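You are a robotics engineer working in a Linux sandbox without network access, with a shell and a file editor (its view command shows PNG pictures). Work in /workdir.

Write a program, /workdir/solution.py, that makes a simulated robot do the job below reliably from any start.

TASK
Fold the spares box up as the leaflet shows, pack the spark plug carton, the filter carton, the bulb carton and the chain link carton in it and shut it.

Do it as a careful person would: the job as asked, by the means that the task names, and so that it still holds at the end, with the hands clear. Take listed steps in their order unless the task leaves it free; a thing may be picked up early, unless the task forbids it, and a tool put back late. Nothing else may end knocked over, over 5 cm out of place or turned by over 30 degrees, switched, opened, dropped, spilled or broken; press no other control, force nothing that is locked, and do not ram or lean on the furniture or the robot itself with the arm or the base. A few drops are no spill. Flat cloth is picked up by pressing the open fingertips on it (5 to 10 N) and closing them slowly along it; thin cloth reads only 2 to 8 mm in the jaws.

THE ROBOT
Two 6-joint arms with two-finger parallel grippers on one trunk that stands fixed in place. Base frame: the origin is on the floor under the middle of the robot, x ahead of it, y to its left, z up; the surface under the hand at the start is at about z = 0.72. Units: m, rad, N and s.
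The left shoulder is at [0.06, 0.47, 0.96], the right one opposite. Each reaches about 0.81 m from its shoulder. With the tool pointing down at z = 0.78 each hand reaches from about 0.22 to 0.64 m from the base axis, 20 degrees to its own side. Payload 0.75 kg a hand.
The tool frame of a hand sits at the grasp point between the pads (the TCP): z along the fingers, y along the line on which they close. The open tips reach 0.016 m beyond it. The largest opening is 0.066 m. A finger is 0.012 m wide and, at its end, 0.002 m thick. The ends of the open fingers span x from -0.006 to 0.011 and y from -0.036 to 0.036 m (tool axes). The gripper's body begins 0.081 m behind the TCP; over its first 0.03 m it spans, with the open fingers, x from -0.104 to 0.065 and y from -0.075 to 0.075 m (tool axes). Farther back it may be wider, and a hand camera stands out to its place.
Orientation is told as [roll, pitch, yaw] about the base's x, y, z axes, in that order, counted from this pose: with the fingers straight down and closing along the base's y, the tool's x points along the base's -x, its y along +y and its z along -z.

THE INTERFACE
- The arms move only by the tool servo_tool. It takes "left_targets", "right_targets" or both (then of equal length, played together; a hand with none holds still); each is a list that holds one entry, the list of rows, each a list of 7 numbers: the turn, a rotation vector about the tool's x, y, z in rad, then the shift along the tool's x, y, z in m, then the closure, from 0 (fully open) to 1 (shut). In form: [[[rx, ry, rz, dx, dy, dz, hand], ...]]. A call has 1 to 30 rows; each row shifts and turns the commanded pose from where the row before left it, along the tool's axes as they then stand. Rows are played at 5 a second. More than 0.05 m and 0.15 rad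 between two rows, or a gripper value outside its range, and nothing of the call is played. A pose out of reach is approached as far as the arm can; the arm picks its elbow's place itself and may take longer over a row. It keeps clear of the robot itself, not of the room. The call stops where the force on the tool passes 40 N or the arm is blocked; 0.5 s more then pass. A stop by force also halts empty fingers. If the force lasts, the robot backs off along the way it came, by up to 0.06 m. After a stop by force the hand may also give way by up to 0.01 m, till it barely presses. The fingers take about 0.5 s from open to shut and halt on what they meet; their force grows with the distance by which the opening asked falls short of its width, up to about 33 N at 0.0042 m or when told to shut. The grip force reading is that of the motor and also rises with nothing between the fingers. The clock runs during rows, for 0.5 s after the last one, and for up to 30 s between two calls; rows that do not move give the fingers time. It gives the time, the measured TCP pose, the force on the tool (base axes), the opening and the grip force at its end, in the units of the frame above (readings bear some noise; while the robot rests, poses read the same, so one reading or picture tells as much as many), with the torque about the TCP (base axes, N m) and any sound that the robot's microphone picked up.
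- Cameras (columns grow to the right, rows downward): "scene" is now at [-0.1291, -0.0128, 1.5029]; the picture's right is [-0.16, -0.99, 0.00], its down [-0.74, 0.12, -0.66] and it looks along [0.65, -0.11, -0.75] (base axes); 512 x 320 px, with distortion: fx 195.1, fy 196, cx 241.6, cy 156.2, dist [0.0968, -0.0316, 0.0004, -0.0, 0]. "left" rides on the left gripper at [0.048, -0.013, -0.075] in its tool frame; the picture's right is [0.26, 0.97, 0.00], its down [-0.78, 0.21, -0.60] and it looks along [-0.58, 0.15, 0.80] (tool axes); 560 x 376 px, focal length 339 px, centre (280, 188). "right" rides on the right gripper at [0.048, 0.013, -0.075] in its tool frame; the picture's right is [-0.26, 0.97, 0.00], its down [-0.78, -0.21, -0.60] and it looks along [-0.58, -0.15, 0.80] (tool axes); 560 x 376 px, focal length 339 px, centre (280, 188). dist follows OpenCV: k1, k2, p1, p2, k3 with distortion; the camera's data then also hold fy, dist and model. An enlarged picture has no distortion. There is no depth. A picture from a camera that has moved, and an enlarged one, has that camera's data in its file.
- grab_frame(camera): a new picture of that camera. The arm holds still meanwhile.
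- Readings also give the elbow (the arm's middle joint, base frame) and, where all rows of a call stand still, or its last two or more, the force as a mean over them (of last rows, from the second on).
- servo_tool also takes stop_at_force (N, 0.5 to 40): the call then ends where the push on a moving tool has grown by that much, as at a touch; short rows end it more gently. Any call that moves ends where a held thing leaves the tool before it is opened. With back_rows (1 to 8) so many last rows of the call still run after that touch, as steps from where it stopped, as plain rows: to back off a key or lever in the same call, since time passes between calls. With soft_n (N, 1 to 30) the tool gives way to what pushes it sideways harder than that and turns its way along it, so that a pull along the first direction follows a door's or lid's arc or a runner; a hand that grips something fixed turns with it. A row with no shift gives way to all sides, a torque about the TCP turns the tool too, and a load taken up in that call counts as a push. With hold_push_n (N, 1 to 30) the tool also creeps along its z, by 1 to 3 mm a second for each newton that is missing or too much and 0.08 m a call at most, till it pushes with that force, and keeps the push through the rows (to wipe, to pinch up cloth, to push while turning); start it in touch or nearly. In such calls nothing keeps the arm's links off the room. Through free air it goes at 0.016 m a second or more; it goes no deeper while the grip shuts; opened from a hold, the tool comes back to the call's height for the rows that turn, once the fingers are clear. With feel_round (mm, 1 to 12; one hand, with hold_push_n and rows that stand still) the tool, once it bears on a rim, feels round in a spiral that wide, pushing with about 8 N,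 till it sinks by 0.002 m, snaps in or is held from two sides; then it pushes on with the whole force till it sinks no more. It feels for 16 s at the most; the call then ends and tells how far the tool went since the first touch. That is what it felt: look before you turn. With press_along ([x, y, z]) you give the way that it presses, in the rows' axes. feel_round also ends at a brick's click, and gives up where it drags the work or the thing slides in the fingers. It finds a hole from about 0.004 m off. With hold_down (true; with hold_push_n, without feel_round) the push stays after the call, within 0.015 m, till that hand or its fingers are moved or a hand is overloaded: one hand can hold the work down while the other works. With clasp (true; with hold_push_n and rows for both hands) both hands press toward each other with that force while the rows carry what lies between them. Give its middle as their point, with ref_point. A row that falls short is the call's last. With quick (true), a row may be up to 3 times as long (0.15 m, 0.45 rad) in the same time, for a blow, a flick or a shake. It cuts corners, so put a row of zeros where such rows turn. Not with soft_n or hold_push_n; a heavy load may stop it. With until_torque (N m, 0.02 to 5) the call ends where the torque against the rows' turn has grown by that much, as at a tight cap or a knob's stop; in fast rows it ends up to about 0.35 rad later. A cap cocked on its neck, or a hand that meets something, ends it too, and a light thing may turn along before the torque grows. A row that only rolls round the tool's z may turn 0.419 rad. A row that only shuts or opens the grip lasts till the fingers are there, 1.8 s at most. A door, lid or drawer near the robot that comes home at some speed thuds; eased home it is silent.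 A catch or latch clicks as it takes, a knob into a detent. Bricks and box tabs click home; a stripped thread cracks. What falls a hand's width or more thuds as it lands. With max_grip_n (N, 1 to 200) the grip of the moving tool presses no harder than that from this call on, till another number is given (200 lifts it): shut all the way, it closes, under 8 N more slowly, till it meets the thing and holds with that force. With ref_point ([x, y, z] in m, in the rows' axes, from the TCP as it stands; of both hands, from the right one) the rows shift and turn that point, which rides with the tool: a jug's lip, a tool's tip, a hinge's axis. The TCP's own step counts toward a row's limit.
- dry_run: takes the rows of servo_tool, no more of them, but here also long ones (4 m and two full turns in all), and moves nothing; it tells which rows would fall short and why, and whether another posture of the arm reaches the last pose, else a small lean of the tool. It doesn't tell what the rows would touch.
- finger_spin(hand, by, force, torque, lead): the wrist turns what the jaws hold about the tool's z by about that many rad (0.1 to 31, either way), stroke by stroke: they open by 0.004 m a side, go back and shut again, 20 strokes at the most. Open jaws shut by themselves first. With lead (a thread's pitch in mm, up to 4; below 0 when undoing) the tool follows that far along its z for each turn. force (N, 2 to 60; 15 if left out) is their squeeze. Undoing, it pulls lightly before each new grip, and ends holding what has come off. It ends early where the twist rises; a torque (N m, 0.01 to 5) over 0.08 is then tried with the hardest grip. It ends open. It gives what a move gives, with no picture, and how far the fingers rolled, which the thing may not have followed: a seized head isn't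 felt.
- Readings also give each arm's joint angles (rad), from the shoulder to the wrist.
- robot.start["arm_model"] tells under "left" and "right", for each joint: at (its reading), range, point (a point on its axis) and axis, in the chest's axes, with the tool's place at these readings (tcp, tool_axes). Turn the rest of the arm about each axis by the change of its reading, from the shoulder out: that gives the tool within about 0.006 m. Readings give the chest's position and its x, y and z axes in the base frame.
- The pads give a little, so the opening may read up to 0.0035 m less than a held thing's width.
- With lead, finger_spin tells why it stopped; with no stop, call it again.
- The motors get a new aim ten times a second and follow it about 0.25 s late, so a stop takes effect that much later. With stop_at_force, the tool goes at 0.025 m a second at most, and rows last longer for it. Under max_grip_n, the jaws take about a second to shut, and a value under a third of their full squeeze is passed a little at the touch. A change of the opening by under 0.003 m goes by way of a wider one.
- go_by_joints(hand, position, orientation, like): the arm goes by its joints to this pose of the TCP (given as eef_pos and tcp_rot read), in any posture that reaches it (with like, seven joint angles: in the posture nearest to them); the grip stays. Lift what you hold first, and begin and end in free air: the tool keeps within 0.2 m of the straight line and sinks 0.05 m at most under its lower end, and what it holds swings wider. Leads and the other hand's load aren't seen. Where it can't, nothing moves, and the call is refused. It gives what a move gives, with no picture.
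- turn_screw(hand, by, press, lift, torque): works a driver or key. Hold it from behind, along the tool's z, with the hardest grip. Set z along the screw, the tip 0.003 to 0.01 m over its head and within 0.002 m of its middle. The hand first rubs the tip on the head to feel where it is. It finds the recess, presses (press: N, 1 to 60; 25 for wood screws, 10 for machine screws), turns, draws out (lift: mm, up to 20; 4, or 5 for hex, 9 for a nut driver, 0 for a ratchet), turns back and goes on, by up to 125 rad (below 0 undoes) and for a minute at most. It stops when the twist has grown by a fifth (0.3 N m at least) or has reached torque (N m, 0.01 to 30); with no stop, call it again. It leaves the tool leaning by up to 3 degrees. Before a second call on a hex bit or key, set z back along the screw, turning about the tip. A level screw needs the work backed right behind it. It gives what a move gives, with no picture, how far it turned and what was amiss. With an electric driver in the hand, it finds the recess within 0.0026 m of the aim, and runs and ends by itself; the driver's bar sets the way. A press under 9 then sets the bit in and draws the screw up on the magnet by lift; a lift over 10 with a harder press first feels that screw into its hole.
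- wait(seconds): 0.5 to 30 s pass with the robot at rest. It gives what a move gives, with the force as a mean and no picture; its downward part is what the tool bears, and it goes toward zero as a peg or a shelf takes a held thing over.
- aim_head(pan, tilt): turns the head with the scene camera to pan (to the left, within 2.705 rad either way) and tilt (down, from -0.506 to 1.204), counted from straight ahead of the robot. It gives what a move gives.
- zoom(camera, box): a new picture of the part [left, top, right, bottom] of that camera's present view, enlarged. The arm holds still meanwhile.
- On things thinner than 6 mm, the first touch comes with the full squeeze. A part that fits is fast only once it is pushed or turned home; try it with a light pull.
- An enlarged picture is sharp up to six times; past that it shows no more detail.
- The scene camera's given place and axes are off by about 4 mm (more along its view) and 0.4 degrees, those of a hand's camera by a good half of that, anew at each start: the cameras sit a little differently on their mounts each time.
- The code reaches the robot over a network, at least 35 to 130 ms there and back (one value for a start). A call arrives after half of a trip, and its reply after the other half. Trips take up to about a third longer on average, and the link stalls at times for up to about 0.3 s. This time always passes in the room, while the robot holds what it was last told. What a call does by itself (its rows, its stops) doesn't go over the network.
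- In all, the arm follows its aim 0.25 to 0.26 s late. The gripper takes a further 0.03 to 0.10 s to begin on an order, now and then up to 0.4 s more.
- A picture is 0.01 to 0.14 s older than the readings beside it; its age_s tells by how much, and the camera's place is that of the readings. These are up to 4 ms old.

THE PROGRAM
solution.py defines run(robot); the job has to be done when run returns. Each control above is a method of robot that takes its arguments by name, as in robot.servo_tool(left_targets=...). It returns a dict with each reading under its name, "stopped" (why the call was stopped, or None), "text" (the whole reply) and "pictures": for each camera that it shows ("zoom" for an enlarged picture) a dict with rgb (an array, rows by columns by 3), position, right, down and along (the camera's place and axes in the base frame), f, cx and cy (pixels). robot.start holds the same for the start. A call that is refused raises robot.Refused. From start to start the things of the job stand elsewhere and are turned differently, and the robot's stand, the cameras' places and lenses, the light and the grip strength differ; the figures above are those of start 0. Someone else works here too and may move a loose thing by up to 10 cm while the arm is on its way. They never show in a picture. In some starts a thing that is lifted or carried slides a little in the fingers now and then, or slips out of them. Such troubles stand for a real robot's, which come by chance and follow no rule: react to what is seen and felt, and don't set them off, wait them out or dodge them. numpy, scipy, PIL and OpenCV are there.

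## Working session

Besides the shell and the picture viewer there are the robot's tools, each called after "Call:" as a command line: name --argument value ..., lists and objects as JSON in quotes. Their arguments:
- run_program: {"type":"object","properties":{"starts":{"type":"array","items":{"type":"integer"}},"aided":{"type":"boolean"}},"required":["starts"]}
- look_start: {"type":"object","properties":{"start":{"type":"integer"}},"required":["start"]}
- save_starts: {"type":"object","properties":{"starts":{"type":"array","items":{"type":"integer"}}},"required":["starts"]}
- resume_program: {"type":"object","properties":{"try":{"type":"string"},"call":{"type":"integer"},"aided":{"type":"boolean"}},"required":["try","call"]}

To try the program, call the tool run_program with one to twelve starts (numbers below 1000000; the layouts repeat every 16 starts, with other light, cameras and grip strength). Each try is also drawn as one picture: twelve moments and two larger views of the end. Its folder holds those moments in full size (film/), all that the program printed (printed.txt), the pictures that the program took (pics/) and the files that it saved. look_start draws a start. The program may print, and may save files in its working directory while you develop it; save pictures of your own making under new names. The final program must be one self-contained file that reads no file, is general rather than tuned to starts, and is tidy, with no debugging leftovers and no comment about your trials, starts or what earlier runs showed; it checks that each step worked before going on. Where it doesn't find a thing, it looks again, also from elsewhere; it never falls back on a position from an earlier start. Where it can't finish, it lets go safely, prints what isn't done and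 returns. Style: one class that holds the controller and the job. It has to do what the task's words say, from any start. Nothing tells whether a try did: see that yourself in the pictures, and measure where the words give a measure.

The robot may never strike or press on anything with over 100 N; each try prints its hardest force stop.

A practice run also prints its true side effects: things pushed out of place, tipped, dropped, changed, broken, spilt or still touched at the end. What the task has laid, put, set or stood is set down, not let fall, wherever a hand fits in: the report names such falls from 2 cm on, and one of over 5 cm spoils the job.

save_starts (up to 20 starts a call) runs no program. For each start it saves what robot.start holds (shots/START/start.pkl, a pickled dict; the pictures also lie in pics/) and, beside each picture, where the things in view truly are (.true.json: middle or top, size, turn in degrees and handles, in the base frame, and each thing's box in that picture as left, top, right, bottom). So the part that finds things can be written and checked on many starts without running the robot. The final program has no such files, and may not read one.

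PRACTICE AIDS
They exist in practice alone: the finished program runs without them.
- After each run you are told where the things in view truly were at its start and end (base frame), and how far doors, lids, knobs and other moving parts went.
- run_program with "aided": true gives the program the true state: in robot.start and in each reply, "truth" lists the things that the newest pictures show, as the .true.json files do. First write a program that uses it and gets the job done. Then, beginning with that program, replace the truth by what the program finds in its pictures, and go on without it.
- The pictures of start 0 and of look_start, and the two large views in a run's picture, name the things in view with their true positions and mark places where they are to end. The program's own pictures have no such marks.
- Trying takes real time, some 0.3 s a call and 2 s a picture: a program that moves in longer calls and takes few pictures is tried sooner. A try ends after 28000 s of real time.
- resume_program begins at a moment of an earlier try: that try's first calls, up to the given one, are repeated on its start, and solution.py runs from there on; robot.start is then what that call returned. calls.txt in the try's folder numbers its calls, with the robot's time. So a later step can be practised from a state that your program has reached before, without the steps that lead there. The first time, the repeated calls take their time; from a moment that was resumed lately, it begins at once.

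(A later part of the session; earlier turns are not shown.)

```bash
cd /workdir; cat src/a_geom.py
```

```text
"""Fold the spares box, pack the four cartons in it and shut it.

Lengths are in mm, forces in N. Joint angles are in rad, all other angles in degrees.
The box frame lies on the bench under the middle of the box's floor: y runs toward the lid.
"""
import re
import time
from collections import Counter, namedtuple
from contextlib import suppress
from functools import partial
from itertools import product

import cv2
import numpy as np
from scipy.ndimage import gaussian_filter
from scipy.spatial import cKDTree
from scipy.spatial.transform import Rotation

P = dict(floor=0.05, noise=8, base=0.3, iso=1.0, pre=0.7, coarse=3.0, fine=1.0, pull=0.1, area=0.025)
ARMS = ('left', 'right')
BENCH_Z = 720.0
BENCH = np.array([1030.0, 400])
LEAFLET = np.array([420.0, 193, 265])
CARD = 2.8
CARD_COLOUR = np.array([1, 0.83, 0.59])
OPEN = 66.0
ONE_CARD, DOUBLE_WALL = (1, 10), (6, 13)  # what the jaws read when they hold these
GOOD_FIT = 400  # about so many marks on the box's edges must match for a look to count
BITE = 21  # how far the jaws reach over a flap's edge
SETTING = 10  # seconds for which a crease is held

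# For each carton: its size, its range of hues, and its place in the box.
CARTONS = {'filter': ((60, 32, 22), (203, 235), (-46, 2)),
           'spark plug': ((85, 24, 22), (36, 70), (49, 8)),
           'bulb': ((45, 28, 20), (-10, 14), (3, 33)),
           'chain link': ((40, 30, 18), (95, 148), (3, -17))}

SHOULDER = {'left': np.array([60.0, 470, 960]), 'right': np.array([60.0, -470, 960])}
UPPER_ARM, UPPER_ARM_SKEW, FOREARM, HAND = 305.85, 0.19595, 300.0, 199.7
HOME = {'left': np.array([330.0, 400, 1000]), 'right': np.array([330.0, -580, 1020])}
TIP = np.array([2.5, 0, 16])
SIGHT = {'left': np.array([-0.46, 0.13, 0.88]), 'right': np.array([-0.46, -0.13, 0.88])}
LIMITS = np.array([[-3.05, -1.81, 0.25, -3.05, -1.83, -3.05], [3.05, 1.22, 3.1, 3.05, 2.19, 3.05]])
EASY = np.array([[-3.0, -1.8, 0.45, -2.2, 0.27, -3.0], [3.0, 1.2, 2.9, 2.2, 2.1, 3.0]])
DEAD_BAND = np.array([3.1, 10.6, 6.8, 1.0, 2.0, 5.9]) / 1000
STIFFNESS = np.array([70, 440, 380, 60, 60, 20]) * 1000.0

BODY = np.array([[(-300, -1, 785), (165, 600, 833)], [(-100, 390, 800), (140, 550, 1010)]])

Goal = namedtuple('Goal', 'pose opening wrench', defaults=(OPEN, np.zeros(6)))
Stroke = namedtuple('Stroke', 'goals speed rest hold width arm retreat hauls', defaults=(100, 0, 0, None, 'right', None, False))
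View = namedtuple('View', 'camera rgb f centre joints place')
Carton = namedtuple('Carton', 'frame size')
Task = namedtuple('Task', 'name ways outcome focus rests lifts_lid', defaults=([], False))
Panel = namedtuple('Panel', 'parent hinge outward outline')


def sin(degrees):
    return np.sin(np.radians(degrees))


def cos(degrees):
    return np.cos(np.radians(degrees))


def bearing(v):
    return np.degrees(np.arctan2(v[1], v[0]))


def unit(v):
    v = np.asarray(v, float)
    return v / np.linalg.norm(v, axis=-1, keepdims=True)


def turn(vector):
    """Rotation matrix of a rotation vector in rad."""
    return cv2.Rodrigues(np.asarray(vector, float))[0]


def turn_y(angle):
    return turn([0, angle, 0])


def turn_z(angle):
    return turn([0, 0, angle])


def about(axis, degrees):
    return turn(unit(axis) * np.radians(degrees))


def pose(position, axes):
    result = np.eye(4)
    result[:3, :3], result[:3, 3] = axes, position
    return result


def carry(frames, points):
    """Points carried by a frame, or by each of a row of frames."""
    origins = frames[:3, 3] if frames.ndim == 2 else frames[:, None, :3, 3]
    return np.asarray(points, float) @ np.swapaxes(frames[..., :3, :3], -1, -2) + origins


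def seen_from(frame, points):
    return (points - frame[:3, 3]) @ frame[:3, :3]


def standing(places):
    """The frames of things that stand on the bench at x, y, yaw."""
    places = np.asarray(places, float)
    frames = np.zeros(places.shape[:-1] + (4, 4)) + pose([0, 0, BENCH_Z], np.eye(3))
    frames[..., 0, 0] = frames[..., 1, 1] = cos(places[..., 2])
    frames[..., 0, 1], frames[..., 1, 0] = -sin(places[..., 2]), sin(places[..., 2])
    frames[..., :2, 3] = places[..., :2]
    return frames


def grid(*ranges):
    return np.stack(np.meshgrid(*ranges, indexing='ij'), -1).reshape(-1, len(ranges)).astype(float)


def corners(size):
    return size * grid([-0.5, 0.5], [-0.5, 0.5], [0, 1])


def shifted(x, y, z):
    return pose([x, y, z], np.eye(3))


def search(score, guess, spans, count, rounds=3):
    """The best values within `spans` of a guess and their score, by ever finer grids."""
    spans = np.array(spans, float)
    for _ in range(rounds):
        trials = guess + spans * grid(*[np.linspace(-1, 1, 2 * n + 1) for n in np.broadcast_to(count, len(spans))])
        scores = np.concatenate([score(part) for part in np.array_split(trials, 1 + len(trials) // 2000)])
        guess, spans, count = trials[scores.argmax()], spans * 1.3 / count, 4
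    return guess, scores.max()


def step_between(a, b):
    """Rotation vector and shift, in the axes of pose a, that lead to pose b."""
    step = np.linalg.inv(a) @ b
    return Rotation.from_matrix(step[:3, :3]).as_rotvec(), step[:3, 3]


def hand_axes(closing, toward=0.0, lean=0.0):
    """Axes of a hand whose y has the bearing `closing`, then leant toward a bearing."""
    upright = about([0, 0, 1], closing - 90) @ np.diag([-1.0, 1, -1])
    return about([-sin(toward), cos(toward), 0], lean) @ upright


def arm_chain(arm, q):
    """A point on and the axis of each joint, and the pose of the point between the fingertips."""
    waist = turn_z(q[0])
    elbow = SHOULDER[arm] + (waist @ turn_y(q[1] + UPPER_ARM_SKEW))[:, 2] * UPPER_ARM
    forearm = waist @ turn_y(q[1] + q[2]) @ turn_z(q[3])
    wrist = elbow + forearm[:, 2] * FOREARM
    hand = forearm @ turn_y(q[4]) @ turn_z(q[5])
    points = np.array([SHOULDER[arm], SHOULDER[arm], elbow, wrist, wrist, wrist])
    axes = np.array([waist[:, 2], waist[:, 1], waist[:, 1], forearm[:, 2], forearm[:, 1], hand[:, 2]])
    return points, axes, pose(wrist + hand @ (TIP + [0, 0, HAND]), hand)


def tip_pose(arm, q):
    return arm_chain(arm, q)[2]


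def tcp_pose(arm, q):
    return tip_pose(arm, q) @ pose(-TIP, np.eye(3))


def jacobian(arm, q):
    points, axes, tip = arm_chain(arm, q)
    return np.vstack([np.cross(axes, tip[:3, 3] - points).T, axes.T])


def sag(arm, q):
    """How far the arm's own weight pulls each joint from its command."""
    points, axes, tip = arm_chain(arm, q)
    hand = tip[:3, :3] @ [-17, 0, 100]
    forearm = hand + 2.26 * (points[3] - points[2])
    levers = np.array([hand, forearm + 2.81 * (points[2] - points[1]), forearm, hand, hand, hand])
    return (axes * np.cross(levers, [0, 0, -1])).sum(1) * [0, 1.6, 1.6, 16, 5.9, 0] / 1e5


def solve_arm(arm, tips):
    """Joint angles for fingertip poses. Out of reach, the elbow comes out beyond its limit."""
    axes = tips[..., :3, :3]
    wrist = tips[..., :3, 3] - axes @ (TIP + [0, 0, HAND]) - SHOULDER[arm]
    bend = np.arccos(np.clip(((wrist ** 2).sum(-1) - UPPER_ARM ** 2 - FOREARM ** 2) / (2 * UPPER_ARM * FOREARM), -1, 1))
    waist = np.arctan2(wrist[..., 1], wrist[..., 0])
    pitch = (np.arctan2(np.hypot(wrist[..., 0], wrist[..., 1]), wrist[..., 2]) + bend
             - np.arctan2(FOREARM * np.sin(bend), UPPER_ARM + FOREARM * np.cos(bend)))
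    cos_waist, sin_waist, cos_pitch, sin_pitch = (f(a)[..., None] for a in (waist, pitch) for f in (np.cos, np.sin))
    out = cos_waist * axes[..., 0, :] + sin_waist * axes[..., 1, :]
    x = cos_pitch * out - sin_pitch * axes[..., 2, :]
    y = cos_waist * axes[..., 1, :] - sin_waist * axes[..., 0, :]
    z = sin_pitch * out + cos_pitch * axes[..., 2, :]
    return np.stack([waist, pitch - bend - UPPER_ARM_SKEW, bend + UPPER_ARM_SKEW, np.arctan2(y[..., 2], x[..., 2]),
                     np.arccos(np.clip(z[..., 2], -1, 1)), np.arctan2(z[..., 1], -z[..., 0])], -1)


def hand_points():
    """Points on the hand's surface, from between the fingertips, and how each moves with the opening."""
    def taper(first, last, count):
        return [(x, y, z) for z, x0, x1, y0, y1 in np.linspace(first, last, count)
                for x in np.linspace(x0, x1, 2 + int((x1 - x0) / 30)) for y in np.linspace(y0, y1, 2 + int((y1 - y0) / 30))]

    finger = np.array(taper((0, -5, 5, 0, 2), (-53, -24, 16, 0, 24), 7) + taper((-68, -29, 24, 0, 26), (-89, -26, 22, 0, 26), 2))
    body = (taper((-89, -24, 18, -75, 75), (-119, -24, 18, -75, 75), 3) + taper((-88, 20, 62, -25, 25), (-115, 20, 62, -25, 25), 2)
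            + taper((-113, -114, -30, -25, 25), (-152, -110, -30, -25, 25), 3)
            + taper((-135, -30, 25, -32, 32), (-230, -24, 25, -30, 30), 5))
    points = np.vstack([finger, finger * [1, -1, 1], body])
    return points, np.outer(np.repeat([0.5, -0.5, 0], [len(finger), len(finger), len(body)]), [0, 1, 0])


HAND_POINTS, HAND_SPREAD = hand_points()


def hand_cloud(goal):
    return carry(goal.pose, HAND_POINTS + goal.opening * HAND_SPREAD)


def block_gap(points, low, high):
    """Distance of points from a block; below zero inside it."""
    beyond = np.maximum(low - points, points - high)
    return np.linalg.norm(np.maximum(beyond, 0), axis=-1) + np.minimum(beyond.max(-1), 0)


def body_gap(points):
    """Least distance of points from the robot's plate and shoulders."""
    mirrored = np.stack([points[..., 0], np.abs(points[..., 1]), points[..., 2]], -1)
    return np.min([block_gap(mirrored, low, high).min(-1) for low, high in BODY], 0)


def box_panels():
    """The blank's panels; each outline begins and ends on the panel's hinge."""
    def across(half):
        return half + [(-x, y) for x, y in reversed(half)]

    slot = [(29.5, -67.4), (29.5, -63.4), (65.5, -63.4), (65.5, -67.4)]
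    table = {
        'floor': (None, (0, 1), across([(86.6, -71.6), (86.6, 71.6)])),
        'front': ('floor', (0, -1), across([(87.6, -71.6), (87.6, -119.6)])),
        'rim': ('front', (0, -1), across([(83.6, -119.6), (83.6, -126.5)])),
        'inner': ('rim', (0, -1), across([(83.7, -126.5), (80.7, -172.7), (64, -172.7), (63.5, -175.7),
                                          (31.5, -175.7), (31, -172.7)])),
        'back': ('floor', (0, 1), across([(86.5, 71.6), (86.5, 119.6)])),
        'lid': ('back', (0, 1), across([(82.3, 119.6), (82.3, 252.5)])),
        'tuck': ('lid', (0, 1), across([(76.7, 252.5), (65.7, 291.2)]))}
    for s in (1, -1):
        halves = {
            'side': ('floor', (s, 0), [(86.6, -68.4), (134.2, -68.4), (134.2, 68.4), (86.6, 68.4)]),
            'front ear': (('side', s), (0, -1), [(89.3, -68.4), (89.3, -128.6), (122.3, -128.6),
                                                 (132.3, -109), (132.3, -68.4)]),
            'back ear': (('side', s), (0, 1), [(89.3, 68.4), (89.3, 123), (122.2, 123), (132.3, 103.2),
                                               (132.3, 68.4)]),
            'wing': ('lid', (s, 0), [(82.3, 125), (91, 127), (98.7, 132.4), (107.3, 142.5), (121.7, 168.3),
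                                     (121.7, 229.9), (82.3, 244.7)])}
        for name, (parent, outward, outline) in halves.items():
            table[name, s] = (parent, outward, [(s * x, y) for x, y in outline])
    panels = {}
    for name, (parent, outward, outline) in table.items():
        outline = np.array([(x, y, CARD / 2) for x, y in outline])
        panels[name] = Panel(parent, outline[0], np.array([*outward, 0.0]), outline)
    return panels, [np.array([(s * x, y, CARD / 2) for x, y in slot]) for s in (1, -1)]


PANELS, SLOTS = box_panels()
NAMES = list(PANELS)
EARS = {'front ear': -1, 'back ear': 1}
FLOOR_RESTS = [(x, y, 0) for x in (-60, 60) for y in (-55, 55)]
LID_RESTS = [(-70, 240, 0), (70, 240, 0)]
OVER_LID = [(s * x, y, 90) for x, y in ((122, 168), (122, 230), (66, 291)) for s in (1, -1)]

# Layout of the estimate: the box's x, y and yaw, its hinges, the joints' offsets, the cameras' mounts.
PLACE = slice(0, 3)
HINGE = {name: 2 + k for k, name in enumerate(NAMES) if k}
OFFSETS = {'left': slice(17, 23), 'right': slice(23, 29)}
MOUNT = {'left': slice(29, 35), 'right': slice(35, 41), 'scene': slice(41, 47)}
ESTIMATE_SIZE = 47

# The folds that are measured, and which of them are sought together. The narrow rim goes with the inner wall.
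FOLDS = {name: np.eye(ESTIMATE_SIZE)[index] for name, index in HINGE.items()}
FOLDS['inner'] = (FOLDS.pop('rim') + FOLDS['inner']) / 2
FOLD_GROUPS = [('front', 'inner'), ('back', 'lid')] + [(name,) for name in list(FOLDS)[4:]]
SHUT_FRONT = {'front': 90, 'rim': 80, 'inner': 100, **{(name, s): 89 for name in ('side', 'front ear') for s in (1, -1)}}


def folded(estimate, angles):
    result = estimate.copy()
    result[[HINGE[name] for name in angles]] = list(angles.values())
    return result


def box_frame(estimate):
    return standing(estimate[PLACE])


def hinged(name, angle):
    """The frame that folds a panel about its hinge."""
    panel = PANELS[name]
    fold = about([panel.outward[1], -panel.outward[0], 0], angle)
    return pose(panel.hinge - fold @ panel.hinge, fold)


def crease(name, along=0.0):
    """A frame on a panel's hinge in the flat blank, with x pointing outward."""
    panel = PANELS[name]
    across = np.abs(panel.outward)
    return pose(panel.hinge * across + across[[1, 0, 2]] * along + [0, 0, CARD / 2],
                about([0, 0, 1], bearing(panel.outward)))


def panel_frames(estimate):
    """For each panel, the frame that carries it from the flat blank to where it is."""
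    frames = {'floor': box_frame(estimate)}
    for name, index in HINGE.items():
        frames[name] = frames[PANELS[name].parent] @ hinged(name, estimate[index])
    return np.array(list(frames.values()))


def within(outline, points):
    """Which points lie, seen along z, inside an outline."""
    a, b = outline[:, None, :2], np.roll(outline, 1, 0)[:, None, :2]
    x, y = points[:, 0], points[:, 1]
    spans = (a[..., 1] > y) != (b[..., 1] > y)
    share = (y - a[..., 1]) / np.where(spans, b[..., 1] - a[..., 1], 1)
    return (spans & (x < a[..., 0] + share * (b[..., 0] - a[..., 0]))).sum(0) % 2 == 1


def edge_marks():
    """Points along the panels' edges: owner, place, outward normal, and the panel beyond (-1: none)."""
    marks = []
    loops = [(k, panel.outline) for k, panel in enumerate(PANELS.values())] + [(0, slot) for slot in SLOTS]
    for number, (owner, outline) in enumerate(loops):
        hole = number >= len(PANELS)
        for a, b in zip(outline, np.roll(outline, 1, 0)):
            length = np.linalg.norm(b - a)
            normal = np.cross(unit(b - a), [0, 0, 1])
            if within(outline, np.array([(a + b) / 2 + 0.3 * normal]))[0] != hole:
                normal = -normal
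            for along in np.linspace(3, length - 3, int(length / 4.5)) if length > 9 else []:
                point = a + along * unit(b - a)
                beyond = [k for k, panel in enumerate(PANELS.values())
                          if not hole and within(panel.outline, np.array([point + 0.5 * normal]))[0]]
                marks.append((owner, point, normal, beyond[0] if beyond else -1))
    return [np.array(column) for column in zip(*marks)]


MARK_OWNER, MARK_POINT, MARK_NORMAL, MARK_BEYOND = edge_marks()


def touch(point, axes, opening, finger=0.0, press=0.0):
    """A goal with the jaws' middle (finger 0) or one fingertip (1, -1) at a point, pressing down."""
    lever, force = finger * opening / 2 * axes[:, 1], np.array([0, 0, -press])
    return Goal(pose(point - lever, axes), opening, np.r_[force, np.cross(lever, force)])


def astride(frame, point, lean, opening, finger=0.0, press=0.0):
    """A goal that closes across a crease, at (outward, up) from it, leaning inward; finger 1 is the outer one."""
    return touch(carry(frame, [point[0], 0, point[1]]), frame[:3, :3] @ hand_axes(0, 180, lean), opening, finger, press)


def arc(angle, radius, skin=0.0):
    """The point (outward, up) on a flap folded by an angle, `skin` toward its outer face."""
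    return np.array([radius * cos(angle) + skin * sin(angle), radius * sin(angle) - skin * cos(angle)])


def flap(name, back):
    """The frame at the middle of a flap's crease, with the back wall raised by an angle, and the flap's length."""
    along, length = {'side': (0, 47.6), 'wing': (199, 39.4), 'tuck': (0, 38.7)}[name if name == 'tuck' else name[0]]
    return hinged('back', back) @ crease(name, along), length


def holding(name, back, fold, opening=0, out=0, press=0):
    """A goal with the jaws over the free edge of a flap that is folded by an angle."""
    frame, length = flap(name, back)
    return astride(frame, arc(fold, length - BITE + out), fold - 90, opening, 0, press)


def leaving(name, back, fold):
    """Goals that bring a held flap to where the box rests on its floor, and let go of it."""
    return [holding(name, back, fold, opening, out) for opening, out in ((0, 0), (30, 0), (30, 0), (30, 75))]


def placed(frame, goals, flip=0):
    """Goals carried by a frame, with the hand turned half round if flipped."""
    half_turn = pose([0, 0, 0], turn_z(np.pi * flip))
    return [Goal(frame @ goal.pose @ half_turn, goal.opening, (goal.wrench.reshape(2, 3) @ frame[:3, :3].T).ravel())
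            for goal in goals]


def by_arm(strokes):
    return {arm: [goal for stroke in strokes if stroke.arm == arm for goal in stroke.goals]
            for arm in ARMS if any(stroke.arm == arm for stroke in strokes)}


def sprung(angle):
    """Where a crease comes to rest after it has been held at an angle."""
    return 0.62 * angle - 4.3


def camera_pose(view, estimate):
    mount = estimate[MOUNT[view.camera]]
    error = pose(mount[3:], turn(mount[:3]))
    if view.camera == 'scene':
        return view.place @ error
    return tcp_pose(view.camera, view.joints[view.camera] + estimate[OFFSETS[view.camera]]) @ view.place @ error


def project(view, camera, points):
    local = (points - camera[:3, 3]) @ camera[:3, :3]
    return view.centre + view.f * local[..., :2] / np.maximum(local[..., 2:], 1.0)


def sample(image, pixels):
    """Colours at a 2D array of pixel places; NaN outside the picture."""
    pixels = pixels.astype(np.float32)
    return cv2.remap(image, pixels[..., 0], pixels[..., 1], cv2.INTER_LINEAR,
                     borderMode=cv2.BORDER_CONSTANT, borderValue=(np.nan,) * 4)


def largest_patch(mask):
    count, labels, stats, _ = cv2.connectedComponentsWithStats(mask.astype(np.uint8))
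    return labels == 1 + stats[1:, cv2.CC_STAT_AREA].argmax() if count > 1 else mask > 0


def on_panels(frames, owners, points):
    return np.einsum('nij,nj->ni', frames[owners, :3, :3], points) + frames[owners, :3, 3]


class Trouble(Exception):
    """A step could not be done."""
```

```bash
cd /workdir; cat src/b_motion.py src/d_plan.py src/e_moves.py
```

```text
class BoxPacker:
    """Controls both arms and does the job."""

    def __init__(self, robot):
        self.robot = robot
        self.reply = robot.start
        self.scene = self.bench = self.leaflet = self.table_from = None
        self.cartons, self.balance = {}, {}
        self.fallen = set()
        self.clicks = 0
        self.tries = Counter()
        self.jolted = dict.fromkeys(ARMS, False)
        self.estimate = np.zeros(ESTIMATE_SIZE)
        self.trend = {arm: np.zeros(6) for arm in ARMS}
        self.sent, self.goal, self.aim = {}, {}, {}
        for arm in ARMS:
            self.rebase(arm, OPEN)

    # ---- Arms ----

    def read_joints(self, arm):
        mirror = -1 if arm == 'left' else 1
        return np.array(self.reply[arm + '_joint angles'])[[0, 1, 3, 4, 5, 6]] * [mirror, 1, 1, mirror, 1, mirror]

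    def read_tcp(self, arm):
        axes = Rotation.from_euler('xyz', self.reply[arm + '_tcp_rot']).as_matrix() @ hand_axes(90)
        return pose(1000 * np.array(self.reply[arm + '_eef_pos']), axes)

    def joints(self, arm):
        return self.read_joints(arm) + self.estimate[OFFSETS[arm]]

    def tip(self, arm):
        return tip_pose(arm, self.joints(arm))

    def opening(self, arm):
        return 1000 * self.reply[arm + '_opening']

    def lag(self, arm):
        """From where the fingertips should be to where they are."""
        return (self.tip(arm) - self.goal[arm].pose)[:3, 3]

    def rebase(self, arm, opening):
        """Go on from the measured pose, as the robot does after a stop."""
        self.sent[arm] = tcp_pose(arm, self.read_joints(arm) - sag(arm, self.joints(arm)))
        self.aim[arm] = self.joints(arm)
        self.goal[arm] = Goal(self.tip(arm), opening, np.zeros(6))

    def swing(self, arm, tip):
        """Go to a pose in free air by joints."""
        tcp = tip @ pose(-TIP, np.eye(3))
        angles = Rotation.from_matrix(tcp[:3, :3] @ hand_axes(90)).as_euler('xyz')
        self.reply = self.robot.go_by_joints(hand=arm, position=(tcp[:3, 3] / 1000).tolist(),
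                                             orientation=angles.tolist())
        self.rebase(arm, self.goal[arm].opening)
        self.sent[arm], self.jolted[arm] = tcp, False

    def spaced(self, arm, goals, speed):
        """The goal of each row on the way through some goals."""
        rows = []
        for a, b in zip((self.goal[arm], *goals), goals):
            rotation, shift = step_between(a.pose, b.pose)
            count = max(1, np.linalg.norm(shift) / (speed / 5), np.linalg.norm(rotation) / min(0.11, speed / 500),
                        abs(b.opening - a.opening) / 25, np.linalg.norm(b.wrench[:3] - a.wrench[:3]) / 6)
            rows += [Goal(a.pose @ pose(s * shift, turn(s * rotation)), a.opening + s * (b.opening - a.opening),
                          a.wrench + s * (b.wrench - a.wrench))
                     for s in np.linspace(0, 1, int(np.ceil(count - 1e-6)) + 1)[1:]]
        return rows

    def command(self, arm, goal, q):
        """The step to send for a goal, led by what friction, sag and the wanted push take from it."""
        give = jacobian(arm, q).T / STIFFNESS[:, None]
        change = q - self.aim[arm] + 0.1 * give @ (goal.wrench - self.goal[arm].wrench)
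        self.trend[arm] = np.clip(self.trend[arm] + change / 0.002, -1, 1)
        lead = DEAD_BAND * self.trend[arm] + give @ goal.wrench - sag(arm, q)
        before, self.sent[arm] = self.sent[arm], tcp_pose(arm, q - self.estimate[OFFSETS[arm]] + lead)
        self.goal[arm], self.aim[arm] = goal, q
        return step_between(before, self.sent[arm])

    def servo(self, arm, rows):
        self.reply = self.robot.servo_tool(**{arm + '_targets': [rows]})
        self.clicks += self.reply['text'].count('click')

    def go(self, arm, *goals, speed=150.0, rest=0):
        """Run an arm through some goals; False if they are out of reach, it is stopped, or it loses its hold."""
        goals = self.spaced(arm, goals, speed) + [goals[-1]] * rest
        q = solve_arm(arm, np.array([goal.pose for goal in goals]))
        low, high = np.minimum(LIMITS[0], self.aim[arm] - 0.02), np.maximum(LIMITS[1], self.aim[arm] + 0.02)
        if ((q < low) | (q > high) | (np.abs(np.diff([self.aim[arm], *q], axis=0)) > 1)).any():
            return False
        done = 0
        while done < len(goals):
            rows, numbers = [], []
            while done < len(goals) and len(rows) < 27:
                rotation, shift = self.command(arm, goals[done], q[done])
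                parts = 1 + int(max(np.linalg.norm(rotation) / 0.148, np.linalg.norm(shift) / 49))
                closure = np.clip(1 - goals[done].opening / OPEN, 0, 1)
                rows += [np.r_[rotation / parts, shift @ turn(rotation * n / parts) / (1000 * parts), closure].tolist()
                         for n in range(parts)]
                numbers += [done] * parts
                done += 1
            self.servo(arm, rows)
            if self.reply['stopped'] or 'out of reach' in self.reply['text']:
                self.rebase(arm, self.goal[arm].opening)
                self.jolted[arm] = True
                row = re.search(r'row (\d+).*left the tool', self.reply['stopped'] or '')
                if not row or self.opening(arm) < 1:
                    return False
                done = numbers[min(int(row.group(1)), len(rows)) - 1]  # a flap has only slid off an open finger
        return True

    def travel(self, arm, goal):
        """Go through free air with the joints turning evenly, arching over whatever is in the way."""
        first, last = self.aim[arm], solve_arm(arm, goal.pose)
        other, = set(ARMS) - {arm}
        things = cKDTree(np.vstack([carry(box_frame(self.estimate), self.box_points()), hand_cloud(self.goal[other])]))

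        def route(lift, pull):
            arch = np.array([0, -lift - pull, pull, 0, 0, 0])
            count = 2 + int((np.abs(last - first) / [0.07, 0.07, 0.1, 0.1, 0.1, 0.11]).max() + (2 * lift + pull) / 0.08)
            return [goal._replace(pose=tip_pose(arm, first + s * (last - first) + np.sin(np.pi * s) * arch))
                    for s in np.linspace(0, 1, count)[1:]]

        def air(goals):
            points = np.vstack([hand_cloud(step) for step in [self.goal[arm]] + goals])
            return min(45, things.query(points)[0].min(), self.clearance(points), body_gap(points) - 10,
                       points[:, 2].min() - BENCH_Z)

        routes = [route(lift, pull) for pull in (0, 0.3) for lift in (0, 0.12, 0.25, 0.4)]
        arrived = self.go(arm, *max(routes, key=lambda goals: air(goals) - 0.2 * len(goals)), speed=240)
        if arrived and (self.jolted[arm] or np.linalg.norm(self.lag(arm)) > 12):
            with suppress(self.robot.Refused):
                self.swing(arm, goal.pose)
        return arrived

    def rise(self, arm, opening=None):
        """Let go of whatever the hand holds and take it up and away."""
        now = self.goal[arm].pose
        loose = Goal(shifted(0, 0, 2) @ now, opening or min(OPEN, self.opening(arm) + 20))
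        self.go(arm, loose, rest=2)
        return any(self.go(arm, loose._replace(pose=shifted(0, 0, up) @ now @ shifted(0, 0, -back)), speed=90)
                   for back, up in ((20, 90), (60, 50), (90, 0), (40, 0)))

    # ---- Finding room ----

    def clearance(self, points, without=()):
        """Least distance of points from the leaflet and the cartons that lie about."""
        x, y, z = np.moveaxis(seen_from(self.leaflet, points), -1, 0)
        length, depth, height = LEAFLET * [0.5, 0.5, 1]
        gaps = [np.maximum(np.abs(x) - length, (np.abs(y) * height + (z - height) * depth) / np.hypot(depth, height))]
        for name, carton in self.cartons.items():
            if name not in without:
                gaps.append(block_gap(seen_from(carton.frame, points), carton.size * [-0.5, -0.5, -1],
                                      carton.size * [0.5, 0.5, 1]))
        return np.min(gaps, 0).min(-1)

    def footing(self, points):
        """How far points lie, at the least, inside the edge of the bench and of the table beside it."""
        u, v, _ = np.moveaxis(seen_from(self.bench, points), -1, 0)
        bench = np.minimum(BENCH[0] / 2 - np.abs(u), BENCH[1] / 2 - np.abs(v))
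        return np.maximum(bench, np.minimum(u - self.table_from, BENCH[1] / 2 - v)).min(-1)

    def ease(self, arm, goals, frames, without=()):
        """How much room an arm has left for goals carried by each frame, as they are and flipped."""
        result = []
        for flip in (0, 1):
            turned = placed(np.eye(4), goals, flip)
            q = solve_arm(arm, frames[:, None] @ np.array([goal.pose for goal in turned]))
            q[..., 5] = np.unwrap(q[..., 5])
            room = 100 * np.minimum(q - EASY[0], EASY[1] - q).min((1, 2))
            cloud = np.vstack([hand_cloud(goal) for goal in turned])
            cloud = cloud[np.unique(np.round(cloud / 16), axis=0, return_index=True)[1]] if len(frames) > 50 else cloud
            for part in np.array_split(np.flatnonzero(room > -10), 1 + (room > -10).sum() // 300):
                points = carry(frames[part], cloud)
                room[part] = np.min([room[part], body_gap(points) - 26, self.clearance(points, without) - 3], 0)
            result.append(room)
        return np.stack(result, 1)

    def ease_of(self, strokes, places):
        """How much room there is for some strokes with the box at each of some places."""
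        return np.min([self.ease(arm, goals, standing(places), self.inside()).max(1) for arm, goals in by_arm(strokes).items()], 0)

    def box_points(self):
        """Points along the edges of the box as it is folded now, in its own frame."""
        points = on_panels(panel_frames(self.estimate), MARK_OWNER[::5], MARK_POINT[::5])
        return seen_from(box_frame(self.estimate), points)

    def space(self, places):
        """How far the box would be from other things at each of some places."""
        points = carry(standing(places), self.box_points())
        return np.minimum(self.clearance(points, self.inside()), body_gap(points))

    def inside(self):
        """The names of the cartons that lie in the box."""
        return [name for name, carton in self.cartons.items()
                if (np.abs(seen_from(box_frame(self.estimate), carton.frame[:3, 3])[:2]) < (80, 62)).all()]

    def room_for(self, task, places):
        """How much room there is for the best way to do a task, with the box at each of some places."""
        room = self.footing(carry(standing(places), FLOOR_RESTS + task.rests)) + 10
        if task.lifts_lid:
            room = np.minimum(room, body_gap(carry(standing(places), OVER_LID)) - 20)
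        firm = room > 0
        if firm.any():
            room[firm] = np.minimum(room[firm], np.max([self.ease_of(way, places[firm]) for way in task.ways], 0))
        return room

    def stations(self, stages, turns, margin):
        """Places for the box, best first, where as much as can be of the coming stages of tasks can be done."""
        here = self.estimate[PLACE]
        places = grid(np.arange(290, 620, 18), np.arange(-500, 0, 18), here[2] + turns)
        places = places[self.footing(carry(standing(places), FLOOR_RESTS)) > 0]
        places = places[self.space(places) > 3 * margin - 3]
        done, room, open_to = np.zeros(len(places)), np.full(len(places), 22.0), np.arange(len(places))
        for stage in stages:
            rooms = np.array([self.room_for(task, places[open_to]) for task in stage])
            done[open_to] += (rooms > margin).sum(0)
            room[open_to] = np.minimum(room[open_to], np.where(rooms > margin, rooms, 99).min(0))
            open_to = open_to[(rooms > margin).all(0)]
        off_bench = np.abs(seen_from(self.bench, standing(places)[:, :3, 3])[:, 1]) - 120
        merit = (12 * done + room - np.linalg.norm((places - here) / [50, 50, 25 if self.front_is_shut() else 18], axis=1)
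                 - np.maximum(off_bench, 0) / (20 if self.front_is_shut() else 9) - np.maximum(340 - places[:, 0], 0) / 4)
        return places[done > 0][np.argsort(-merit[done > 0])]

    def holds(self):
        """The ways to take hold of the box as it is now: goals that come to it, the hold, and what the jaws read."""
        def by_wall(frame, angle, width):
            come = [astride(frame, arc(angle, 48) + (0, up), 0, 40) for up in (62, -6)] + [astride(frame, arc(angle, 22), 0, 40)]
            return come, astride(frame, (0, 19), 0, 0), width

        ways = [by_wall(crease(('side', side)), self.angle(('side', side)), ONE_CARD)
                for side in (1, -1) if self.angle(('side', side)) > 55 and self.lid_slope() < 55]
        if self.front_is_shut():
            ways.append(by_wall(crease('front') @ pose([-3.5, 0, 0], np.eye(3)), 90, DOUBLE_WALL))
        for closing in () if ways else (0, 90):
            spot = partial(touch, axes=hand_axes(closing), opening=OPEN)
            ways.append(([spot(np.array([-30, -30, up])) for up in (110, 15, 2)], spot(np.array([-30, -30, 0]), press=12), None))
        return ways

    def haul(self, target):
        """Strokes that take the box to a place without brushing anything; None if there are none."""
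        here, frame = self.estimate[PLACE], box_frame(self.estimate)
        share = np.linspace(0, 1, 8 + int(abs(target[2] - here[2]) / 8))[:, None]
        for bow in (0, 70, 140):
            path = here + share * (target - here) - bow * np.sin(np.pi * share) * self.bench[:3, 0]
            space, footing = self.space(path), self.footing(carry(standing(path), np.array(FLOOR_RESTS) / 2))
            if space.min() < min(space[0], space[-1], 14) - 2 or footing.min() < min(footing[0], 0):
                continue
            shifts, ways = np.linalg.inv(frame) @ standing(path), []
            for come, hold, width in self.holds():
                lift = min(5 + 15 * self.tries['haul'], 40) if width else 1
                lifted = [placed(shifted(0, 0, lift) @ shift, [hold])[0] for shift in shifts]
                ways.append([Stroke(come, 130), Stroke([hold], 50, rest=3, width=width), Stroke(lifted, 80, width=width, hauls=True),
                             Stroke(placed(shifts[-1], [hold, hold, come[-1]] + come[::-1]), 130)])
            for arm in ARMS[::-1]:
                ways = [[stroke._replace(arm=arm) for stroke in way] for way in ways]
                rooms = [self.ease_of(way, here[None])[0] for way in ways]
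                if max(rooms) > 1:
                    return ways[np.argmax(np.minimum(rooms, 25))]

    def outlooks(self, arm, point, distance, leans=(0,)):
        """Goals within easy reach from which a hand's camera sees a point between the open fingers."""
        hands = [hand_axes(closing, toward, lean) for lean in leans for toward in range(0, 360, 60 if lean else 360)
                 for closing in range(0, 360, 20)]
        goals = [Goal(pose(point - distance * axes @ SIGHT[arm], axes)) for axes in hands]
        return [goal for goal in goals if self.ease(arm, [goal], np.eye(4)[None])[0, 0] > 15]

    # ---- Hand work on the box, as strokes in the box's frame ----

    @staticmethod
    def pry_side(side, span, height):
        """Push a flat back ear's edge with one fingertip, set the other in the slit beside it, and roll it up with its side."""
        at = partial(astride, crease(('side', side), 86))
        caught = -43 / 34
        return [Stroke([at((57, 110), -7, span, 1), at((57, 14), -7, span, 1)], 150),
                Stroke([at((57, height), -7, span, 1), at((43, height - 0.2), -6.5, span, 1, 2)], 40),
                Stroke([at((36, height / 2 - 0.7), -2, span, 1, 5), at((35 - span, 0), -0.5, span, -1, 18)], 10, rest=1),
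                Stroke([at((-7, 0), 0, 34, caught, 18)], 150, rest=3, width=(39.3, 52)),
                Stroke([at((-7, 0.4), 20, 34, caught, 16), at((-7, 1.4), 55, 34, caught, 10)], 50),
                Stroke([at((-7, 2.4), 53, 60, -1), at((-11, 30), 45, OPEN, -1), at((-11, 100), 0, OPEN, -1)])]

    @staticmethod
    def bend_flap(name, angle, top, back):
        """Grip a side, a wing or the tuck by its free edge and fold it to `top`, from where it springs back."""
        frame, length = flap(name, back)
        angle, grip = (0, 40) if angle < 15 else (angle, max(angle, 50))

        def under(fold, opening, out=0, gap=0, up=0):
            return astride(frame, arc(fold, length) + arc(grip, out - BITE, CARD / 2 + gap) + (0, up), grip - 90, opening, 1)

        come = [under(angle, 38, 36, 8, 80), under(angle, 38, 36, 8), under(angle, 36, 12, 8), under(angle, 32, 2, 4)]
        shut = [under(fold, BITE * np.tan(np.radians(grip - fold)) + slack) for fold, slack in ((angle, 8), ((angle + grip) / 2, 3))]
        bend = [holding(name, 0, fold, press=5) for fold in np.linspace(grip + 8, top, 7)]
        unbend = [holding(name, 0, fold) for fold in np.linspace(top, sprung(top), 4)[1:]]
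        return [Stroke(come), Stroke(shut + [holding(name, back, grip)], 45, rest=3, width=ONE_CARD),
                Stroke(bend, 60, hold=SETTING, width=ONE_CARD), Stroke(unbend + leaving(name, back, sprung(top)), 75)]

    @staticmethod
    def flatten_wing(name, back, press):
        """With one fingertip pinning the lid, lay a standing wing down with the other: it then rests leaning inward."""
        at = partial(astride, flap(name, 0)[0])

        def pushing(fold, radius, force=press):
            reach = arc(fold, radius, CARD / 2) - (-46, 1.8)
            return at((-46, 1.4), bearing(reach), np.linalg.norm(reach), -1, force)

        come = [at(point, 6, OPEN, -1) for point in ((-36, 120), (-36, 10 + 127 * sin(back)), (-46, 4 + 127 * sin(back)), (-46, 2))]
        push = [pushing(100, 32), pushing(125, 32), pushing(150, 30), pushing(168, 28)]
        return [Stroke(come), Stroke([at((-46, 1.4), 6, OPEN, -1, press - 6)], rest=1),
                Stroke(push, 50, rest=2, hold=SETTING),
                Stroke([pushing(140, 28, 26), pushing(100, 28, 18), at((-46, 2), 15, OPEN, -1), holding(name, 0, 95, 40)]),
                Stroke([holding(name, 0, 95)] * 3 + leaving(name, back, 95))]

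    @staticmethod
    def fold_ear(side, end):
        """With one fingertip pinning the floor, sweep an ear in with the other and pinch it there."""
        outward, inward, top = np.array([0.0, end, 0]), np.array([-side, 0.0, 0]), 146

        def along(fold):
            return sin(fold) * inward + cos(fold) * outward

        def at(fold, opening, height, press=0, tilt=4, lean=0):
            pin = [side * 86.6, end * 68.4, height] + 44 * along(top) - 1.5 * along(top - 90)
            slant = -tilt * along(fold - 90) - lean * along(fold)
            return touch(pin, hand_axes(bearing(along(fold - 90)), bearing(slant), np.linalg.norm(slant)), opening, -1, press)

        sweep = ((60, 66, 4, 20), (80, 60, 4, 14), (100, 48, 5, 8), (120, 34, 5, 0), (136, 20, 4, 0), (top + 3, 4, 2, 0))
        return [Stroke([at(44, OPEN, 110, lean=20), at(44, OPEN, 14, lean=20)], 150),
                Stroke([at(44, OPEN, 3.5, lean=20), at(44, OPEN, 3.5, 24, lean=20)], 50),
                Stroke([at(fold, opening, 2 + lean / 14, 24, tilt, lean) for fold, opening, tilt, lean in sweep],
                       80, rest=1, hold=SETTING),
                Stroke([at(top - 8, 24, 2, 14), at(top - 20, 46, 2, 14), at(top - 36, OPEN, 2, 12),
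                        at(top - 36, OPEN, 4), at(top - 36, OPEN, 110)])]

    @staticmethod
    def tip_tray(come, grip, width, wall, top, press):
        """Crease a wall by tipping the tray over it while it lies on the bench."""
        def tipped(angles, force):
            return [Goal(hinged(wall, -angle) @ grip.pose, 0, np.array([0, 0, -force, 0, 0, 0])) for angle in angles]

        angles = np.linspace(0, top, int(top / 10) + 2)
        return [Stroke(come, 150), Stroke([come[-1]._replace(opening=0)], rest=3, width=width),
                Stroke(tipped(angles, press), 80, hold=SETTING), Stroke(tipped(angles[::-1], press / 2), 80),
                Stroke(come[-1:] + come[::-1], 150)]

    def crease_front(self, side, wall, ear):
        hinge, along = np.array([side * (86.6 + 28 * cos(wall)), 68.4, 0]), np.array([-side * sin(ear), cos(ear), 0])
        come = [touch(hinge + 38 * along + [0, 0, height], hand_axes(bearing(along) + 90), 40) for height in (110, 23)]
        return self.tip_tray(come, touch(hinge + [-38 * side, 0, 23], hand_axes(-90 * side), 0), ONE_CARD, 'front', 90, 5)

    def crease_back(self, top, press):
        come = [astride(crease('front'), (-3.5, height), 0, 40) for height in (110, 22)]
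        return self.tip_tray(come, come[-1], DOUBLE_WALL, 'back', top, press)

    @staticmethod
    def roll_front(front, curl):
        """Roll the inner wall over the ears, hand it from one fingertip to the other and pinch it home."""
        at, now = partial(astride, crease('front')), (front, curl / 2, curl / 2)
        grip = np.clip(16 - curl / 5, 3, 14)

        def holding(folds, opening, radius=grip, shift=(0, 0), press=0):
            a, b, c = np.cumsum(folds)
            return at(arc(a, 48) + arc(b, 6.9) + arc(c, radius) + shift, min(c - 90, 66), opening, 0, press)

        steps = (((70, 5, 5), 3), ((87, 10, 10), 6), ((89, 14, 13), 14), ((90, 28, 20), 14)) if curl < 25 else [((80, 40, 8), 7)]
        roll = [holding(folds, 0, shift=(-press / 2, 0), press=press) for folds, press in (*steps, ((90, 56, 10), 14))]
        push = [at((-14 - grip, 52), lean, opening, 1, 12) for lean, opening in
                ((66, 26), (52, 60 - grip), (15, 60 - grip), (-25, 58 - grip))]
        swap = ([at((-14 - grip, 52), lean, 26 - grip, 1, 12) for lean in (-25, -25, 15)]
                + [at((-34, 42), lean, opening, -1, 9) for lean, opening in ((30, 30 - grip), (24, 64))])
        down = [at(point, lean, opening, -1, press) for point, lean, opening, press in
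                (((-29, 35), 12, 64, 9), ((-25, 24), 2, 64, 7), ((-25, 24), 2, 64, 7), ((-25, 22), 6, 37, 5),
                 ((-26, 4), 10, 35, 5), ((-26, 4), 10, 35, 5))]
        return [Stroke([holding(now, 44, 62, (0, 30)), holding(now, 44, 54), holding(now, 44)]),
                Stroke([holding(now, 0)], rest=3, width=ONE_CARD),
                Stroke(roll, 55), Stroke(push, 55), Stroke(swap, 55),
                Stroke(down + [at((-7, 7), 10, 0, 0, 3)], 55, rest=4, width=(6, 24)),
                Stroke([at((-6, 7), 0, 0), at((-5, 6), 12, 0, 0, 5), at((-5, 6), 12, 0, 0, 5)] * 3, 55, rest=2),
                Stroke([at((-6, 14), 0, 20), at((-20, 16), 0, OPEN), at((-20, 110), 0, OPEN)], 150)]

    @staticmethod
    def press_down(y, press, hold=0):
        """Press with both fingertips on the top of the box."""
        come = [touch(np.array([0, y, height]), hand_axes(0), OPEN) for height in (120, 60, 52)]
        return [Stroke(come, 80), Stroke([touch(np.array([0, y, 50]), hand_axes(0), OPEN, 0, press)], rest=2, hold=hold),
                Stroke(come[::-1])]

    @staticmethod
    def raise_by_lid(slope):
        """Goals that bring a fingertip under the straight lid and sweep it up."""
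        return [astride(crease('back'), arc(angle, radius), -55, OPEN, -1) for angle, radius in
                ((slope - 4, 260), (slope - 7, 165), (slope, 165), (60, 160), (80, 150), (86, 125), (95, 92))]

    @staticmethod
    def raise_by_wall():
        """Goals that push the back wall itself up: a lid that is creased would bend and hook its wings on the ears."""
        at = partial(astride, crease('back'), lean=-50, opening=0)
        return [at((170, 110)), at((130, 25)), *[at(arc(angle, 37, 3)) for angle in (35, 65, 90)],
                at((4, 48), opening=18, finger=-1), at((-4, 58), opening=28, finger=-1)]

    @staticmethod
    def shut_lid(raising, tuck):
        """The right hand raises the lid against the left and straddles its crease; the left pinches the tuck in and presses."""
        front, back = partial(astride, crease('front')), partial(astride, crease('back'))
        slide = 8  # raising the lid pushes the box so far forward

        def on_lid(lid, point, lean, *rest):
            frame = shifted(0, -slide, 0) @ hinged('back', 89.5) @ hinged('lid', lid) @ crease('tuck')
            return astride(frame, point, lean - 89 - lid, *rest)

        def pinching(lid, fold, lean, opening=None, clear=0):
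            point = arc(fold, 26, CARD / 2)
            return on_lid(lid, point + (clear, 0), lean, opening or (point[1] + CARD / 2) / sin(lean + 91 - lid), -1)

        def pressing(lid, lean, opening, press=0):
            return on_lid(lid, (-26, -CARD / 2), lean, opening, 1, press)

        near = [pinching(lid, tuck, 22, 54, 6) for lid in (38, 53)]
        left = partial(Stroke, speed=60, rest=1, arm='left')
        return [left([front(point, -45, 0) for point in ((25, 110), (25, 25), (5, 25))], speed=100),
                Stroke(raising[:2]), Stroke(raising[2:], 70),
                Stroke([back((-5, 35), -45, OPEN, 1)], 60, retreat=raising[::-1]),
                left([front((30, 30), -45, 0), front((30, 155), -30, 0)] + near),
                left([pinching(57, 76, 22, 46, 1), pinching(60, 96, 22, 40), pinching(62, 118, 22)], retreat=near[::-1]),
                left([pinching(71, 118, 27), pinching(79, 115, 34)], retreat=near[::-1]),
                left([pressing(80.5, 20, 37), pressing(82, 0, 44), pressing(89.5, 0, 44, 4)], speed=35, hold=SETTING,
                     retreat=[pressing(55, 15, 44)]),
                Stroke([back((30, 60), -45, OPEN, 1), back((60, 150), -45, OPEN, 1)], 150),
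                left([pressing(85, 0, 44), pressing(55, 15, 44)])]
```

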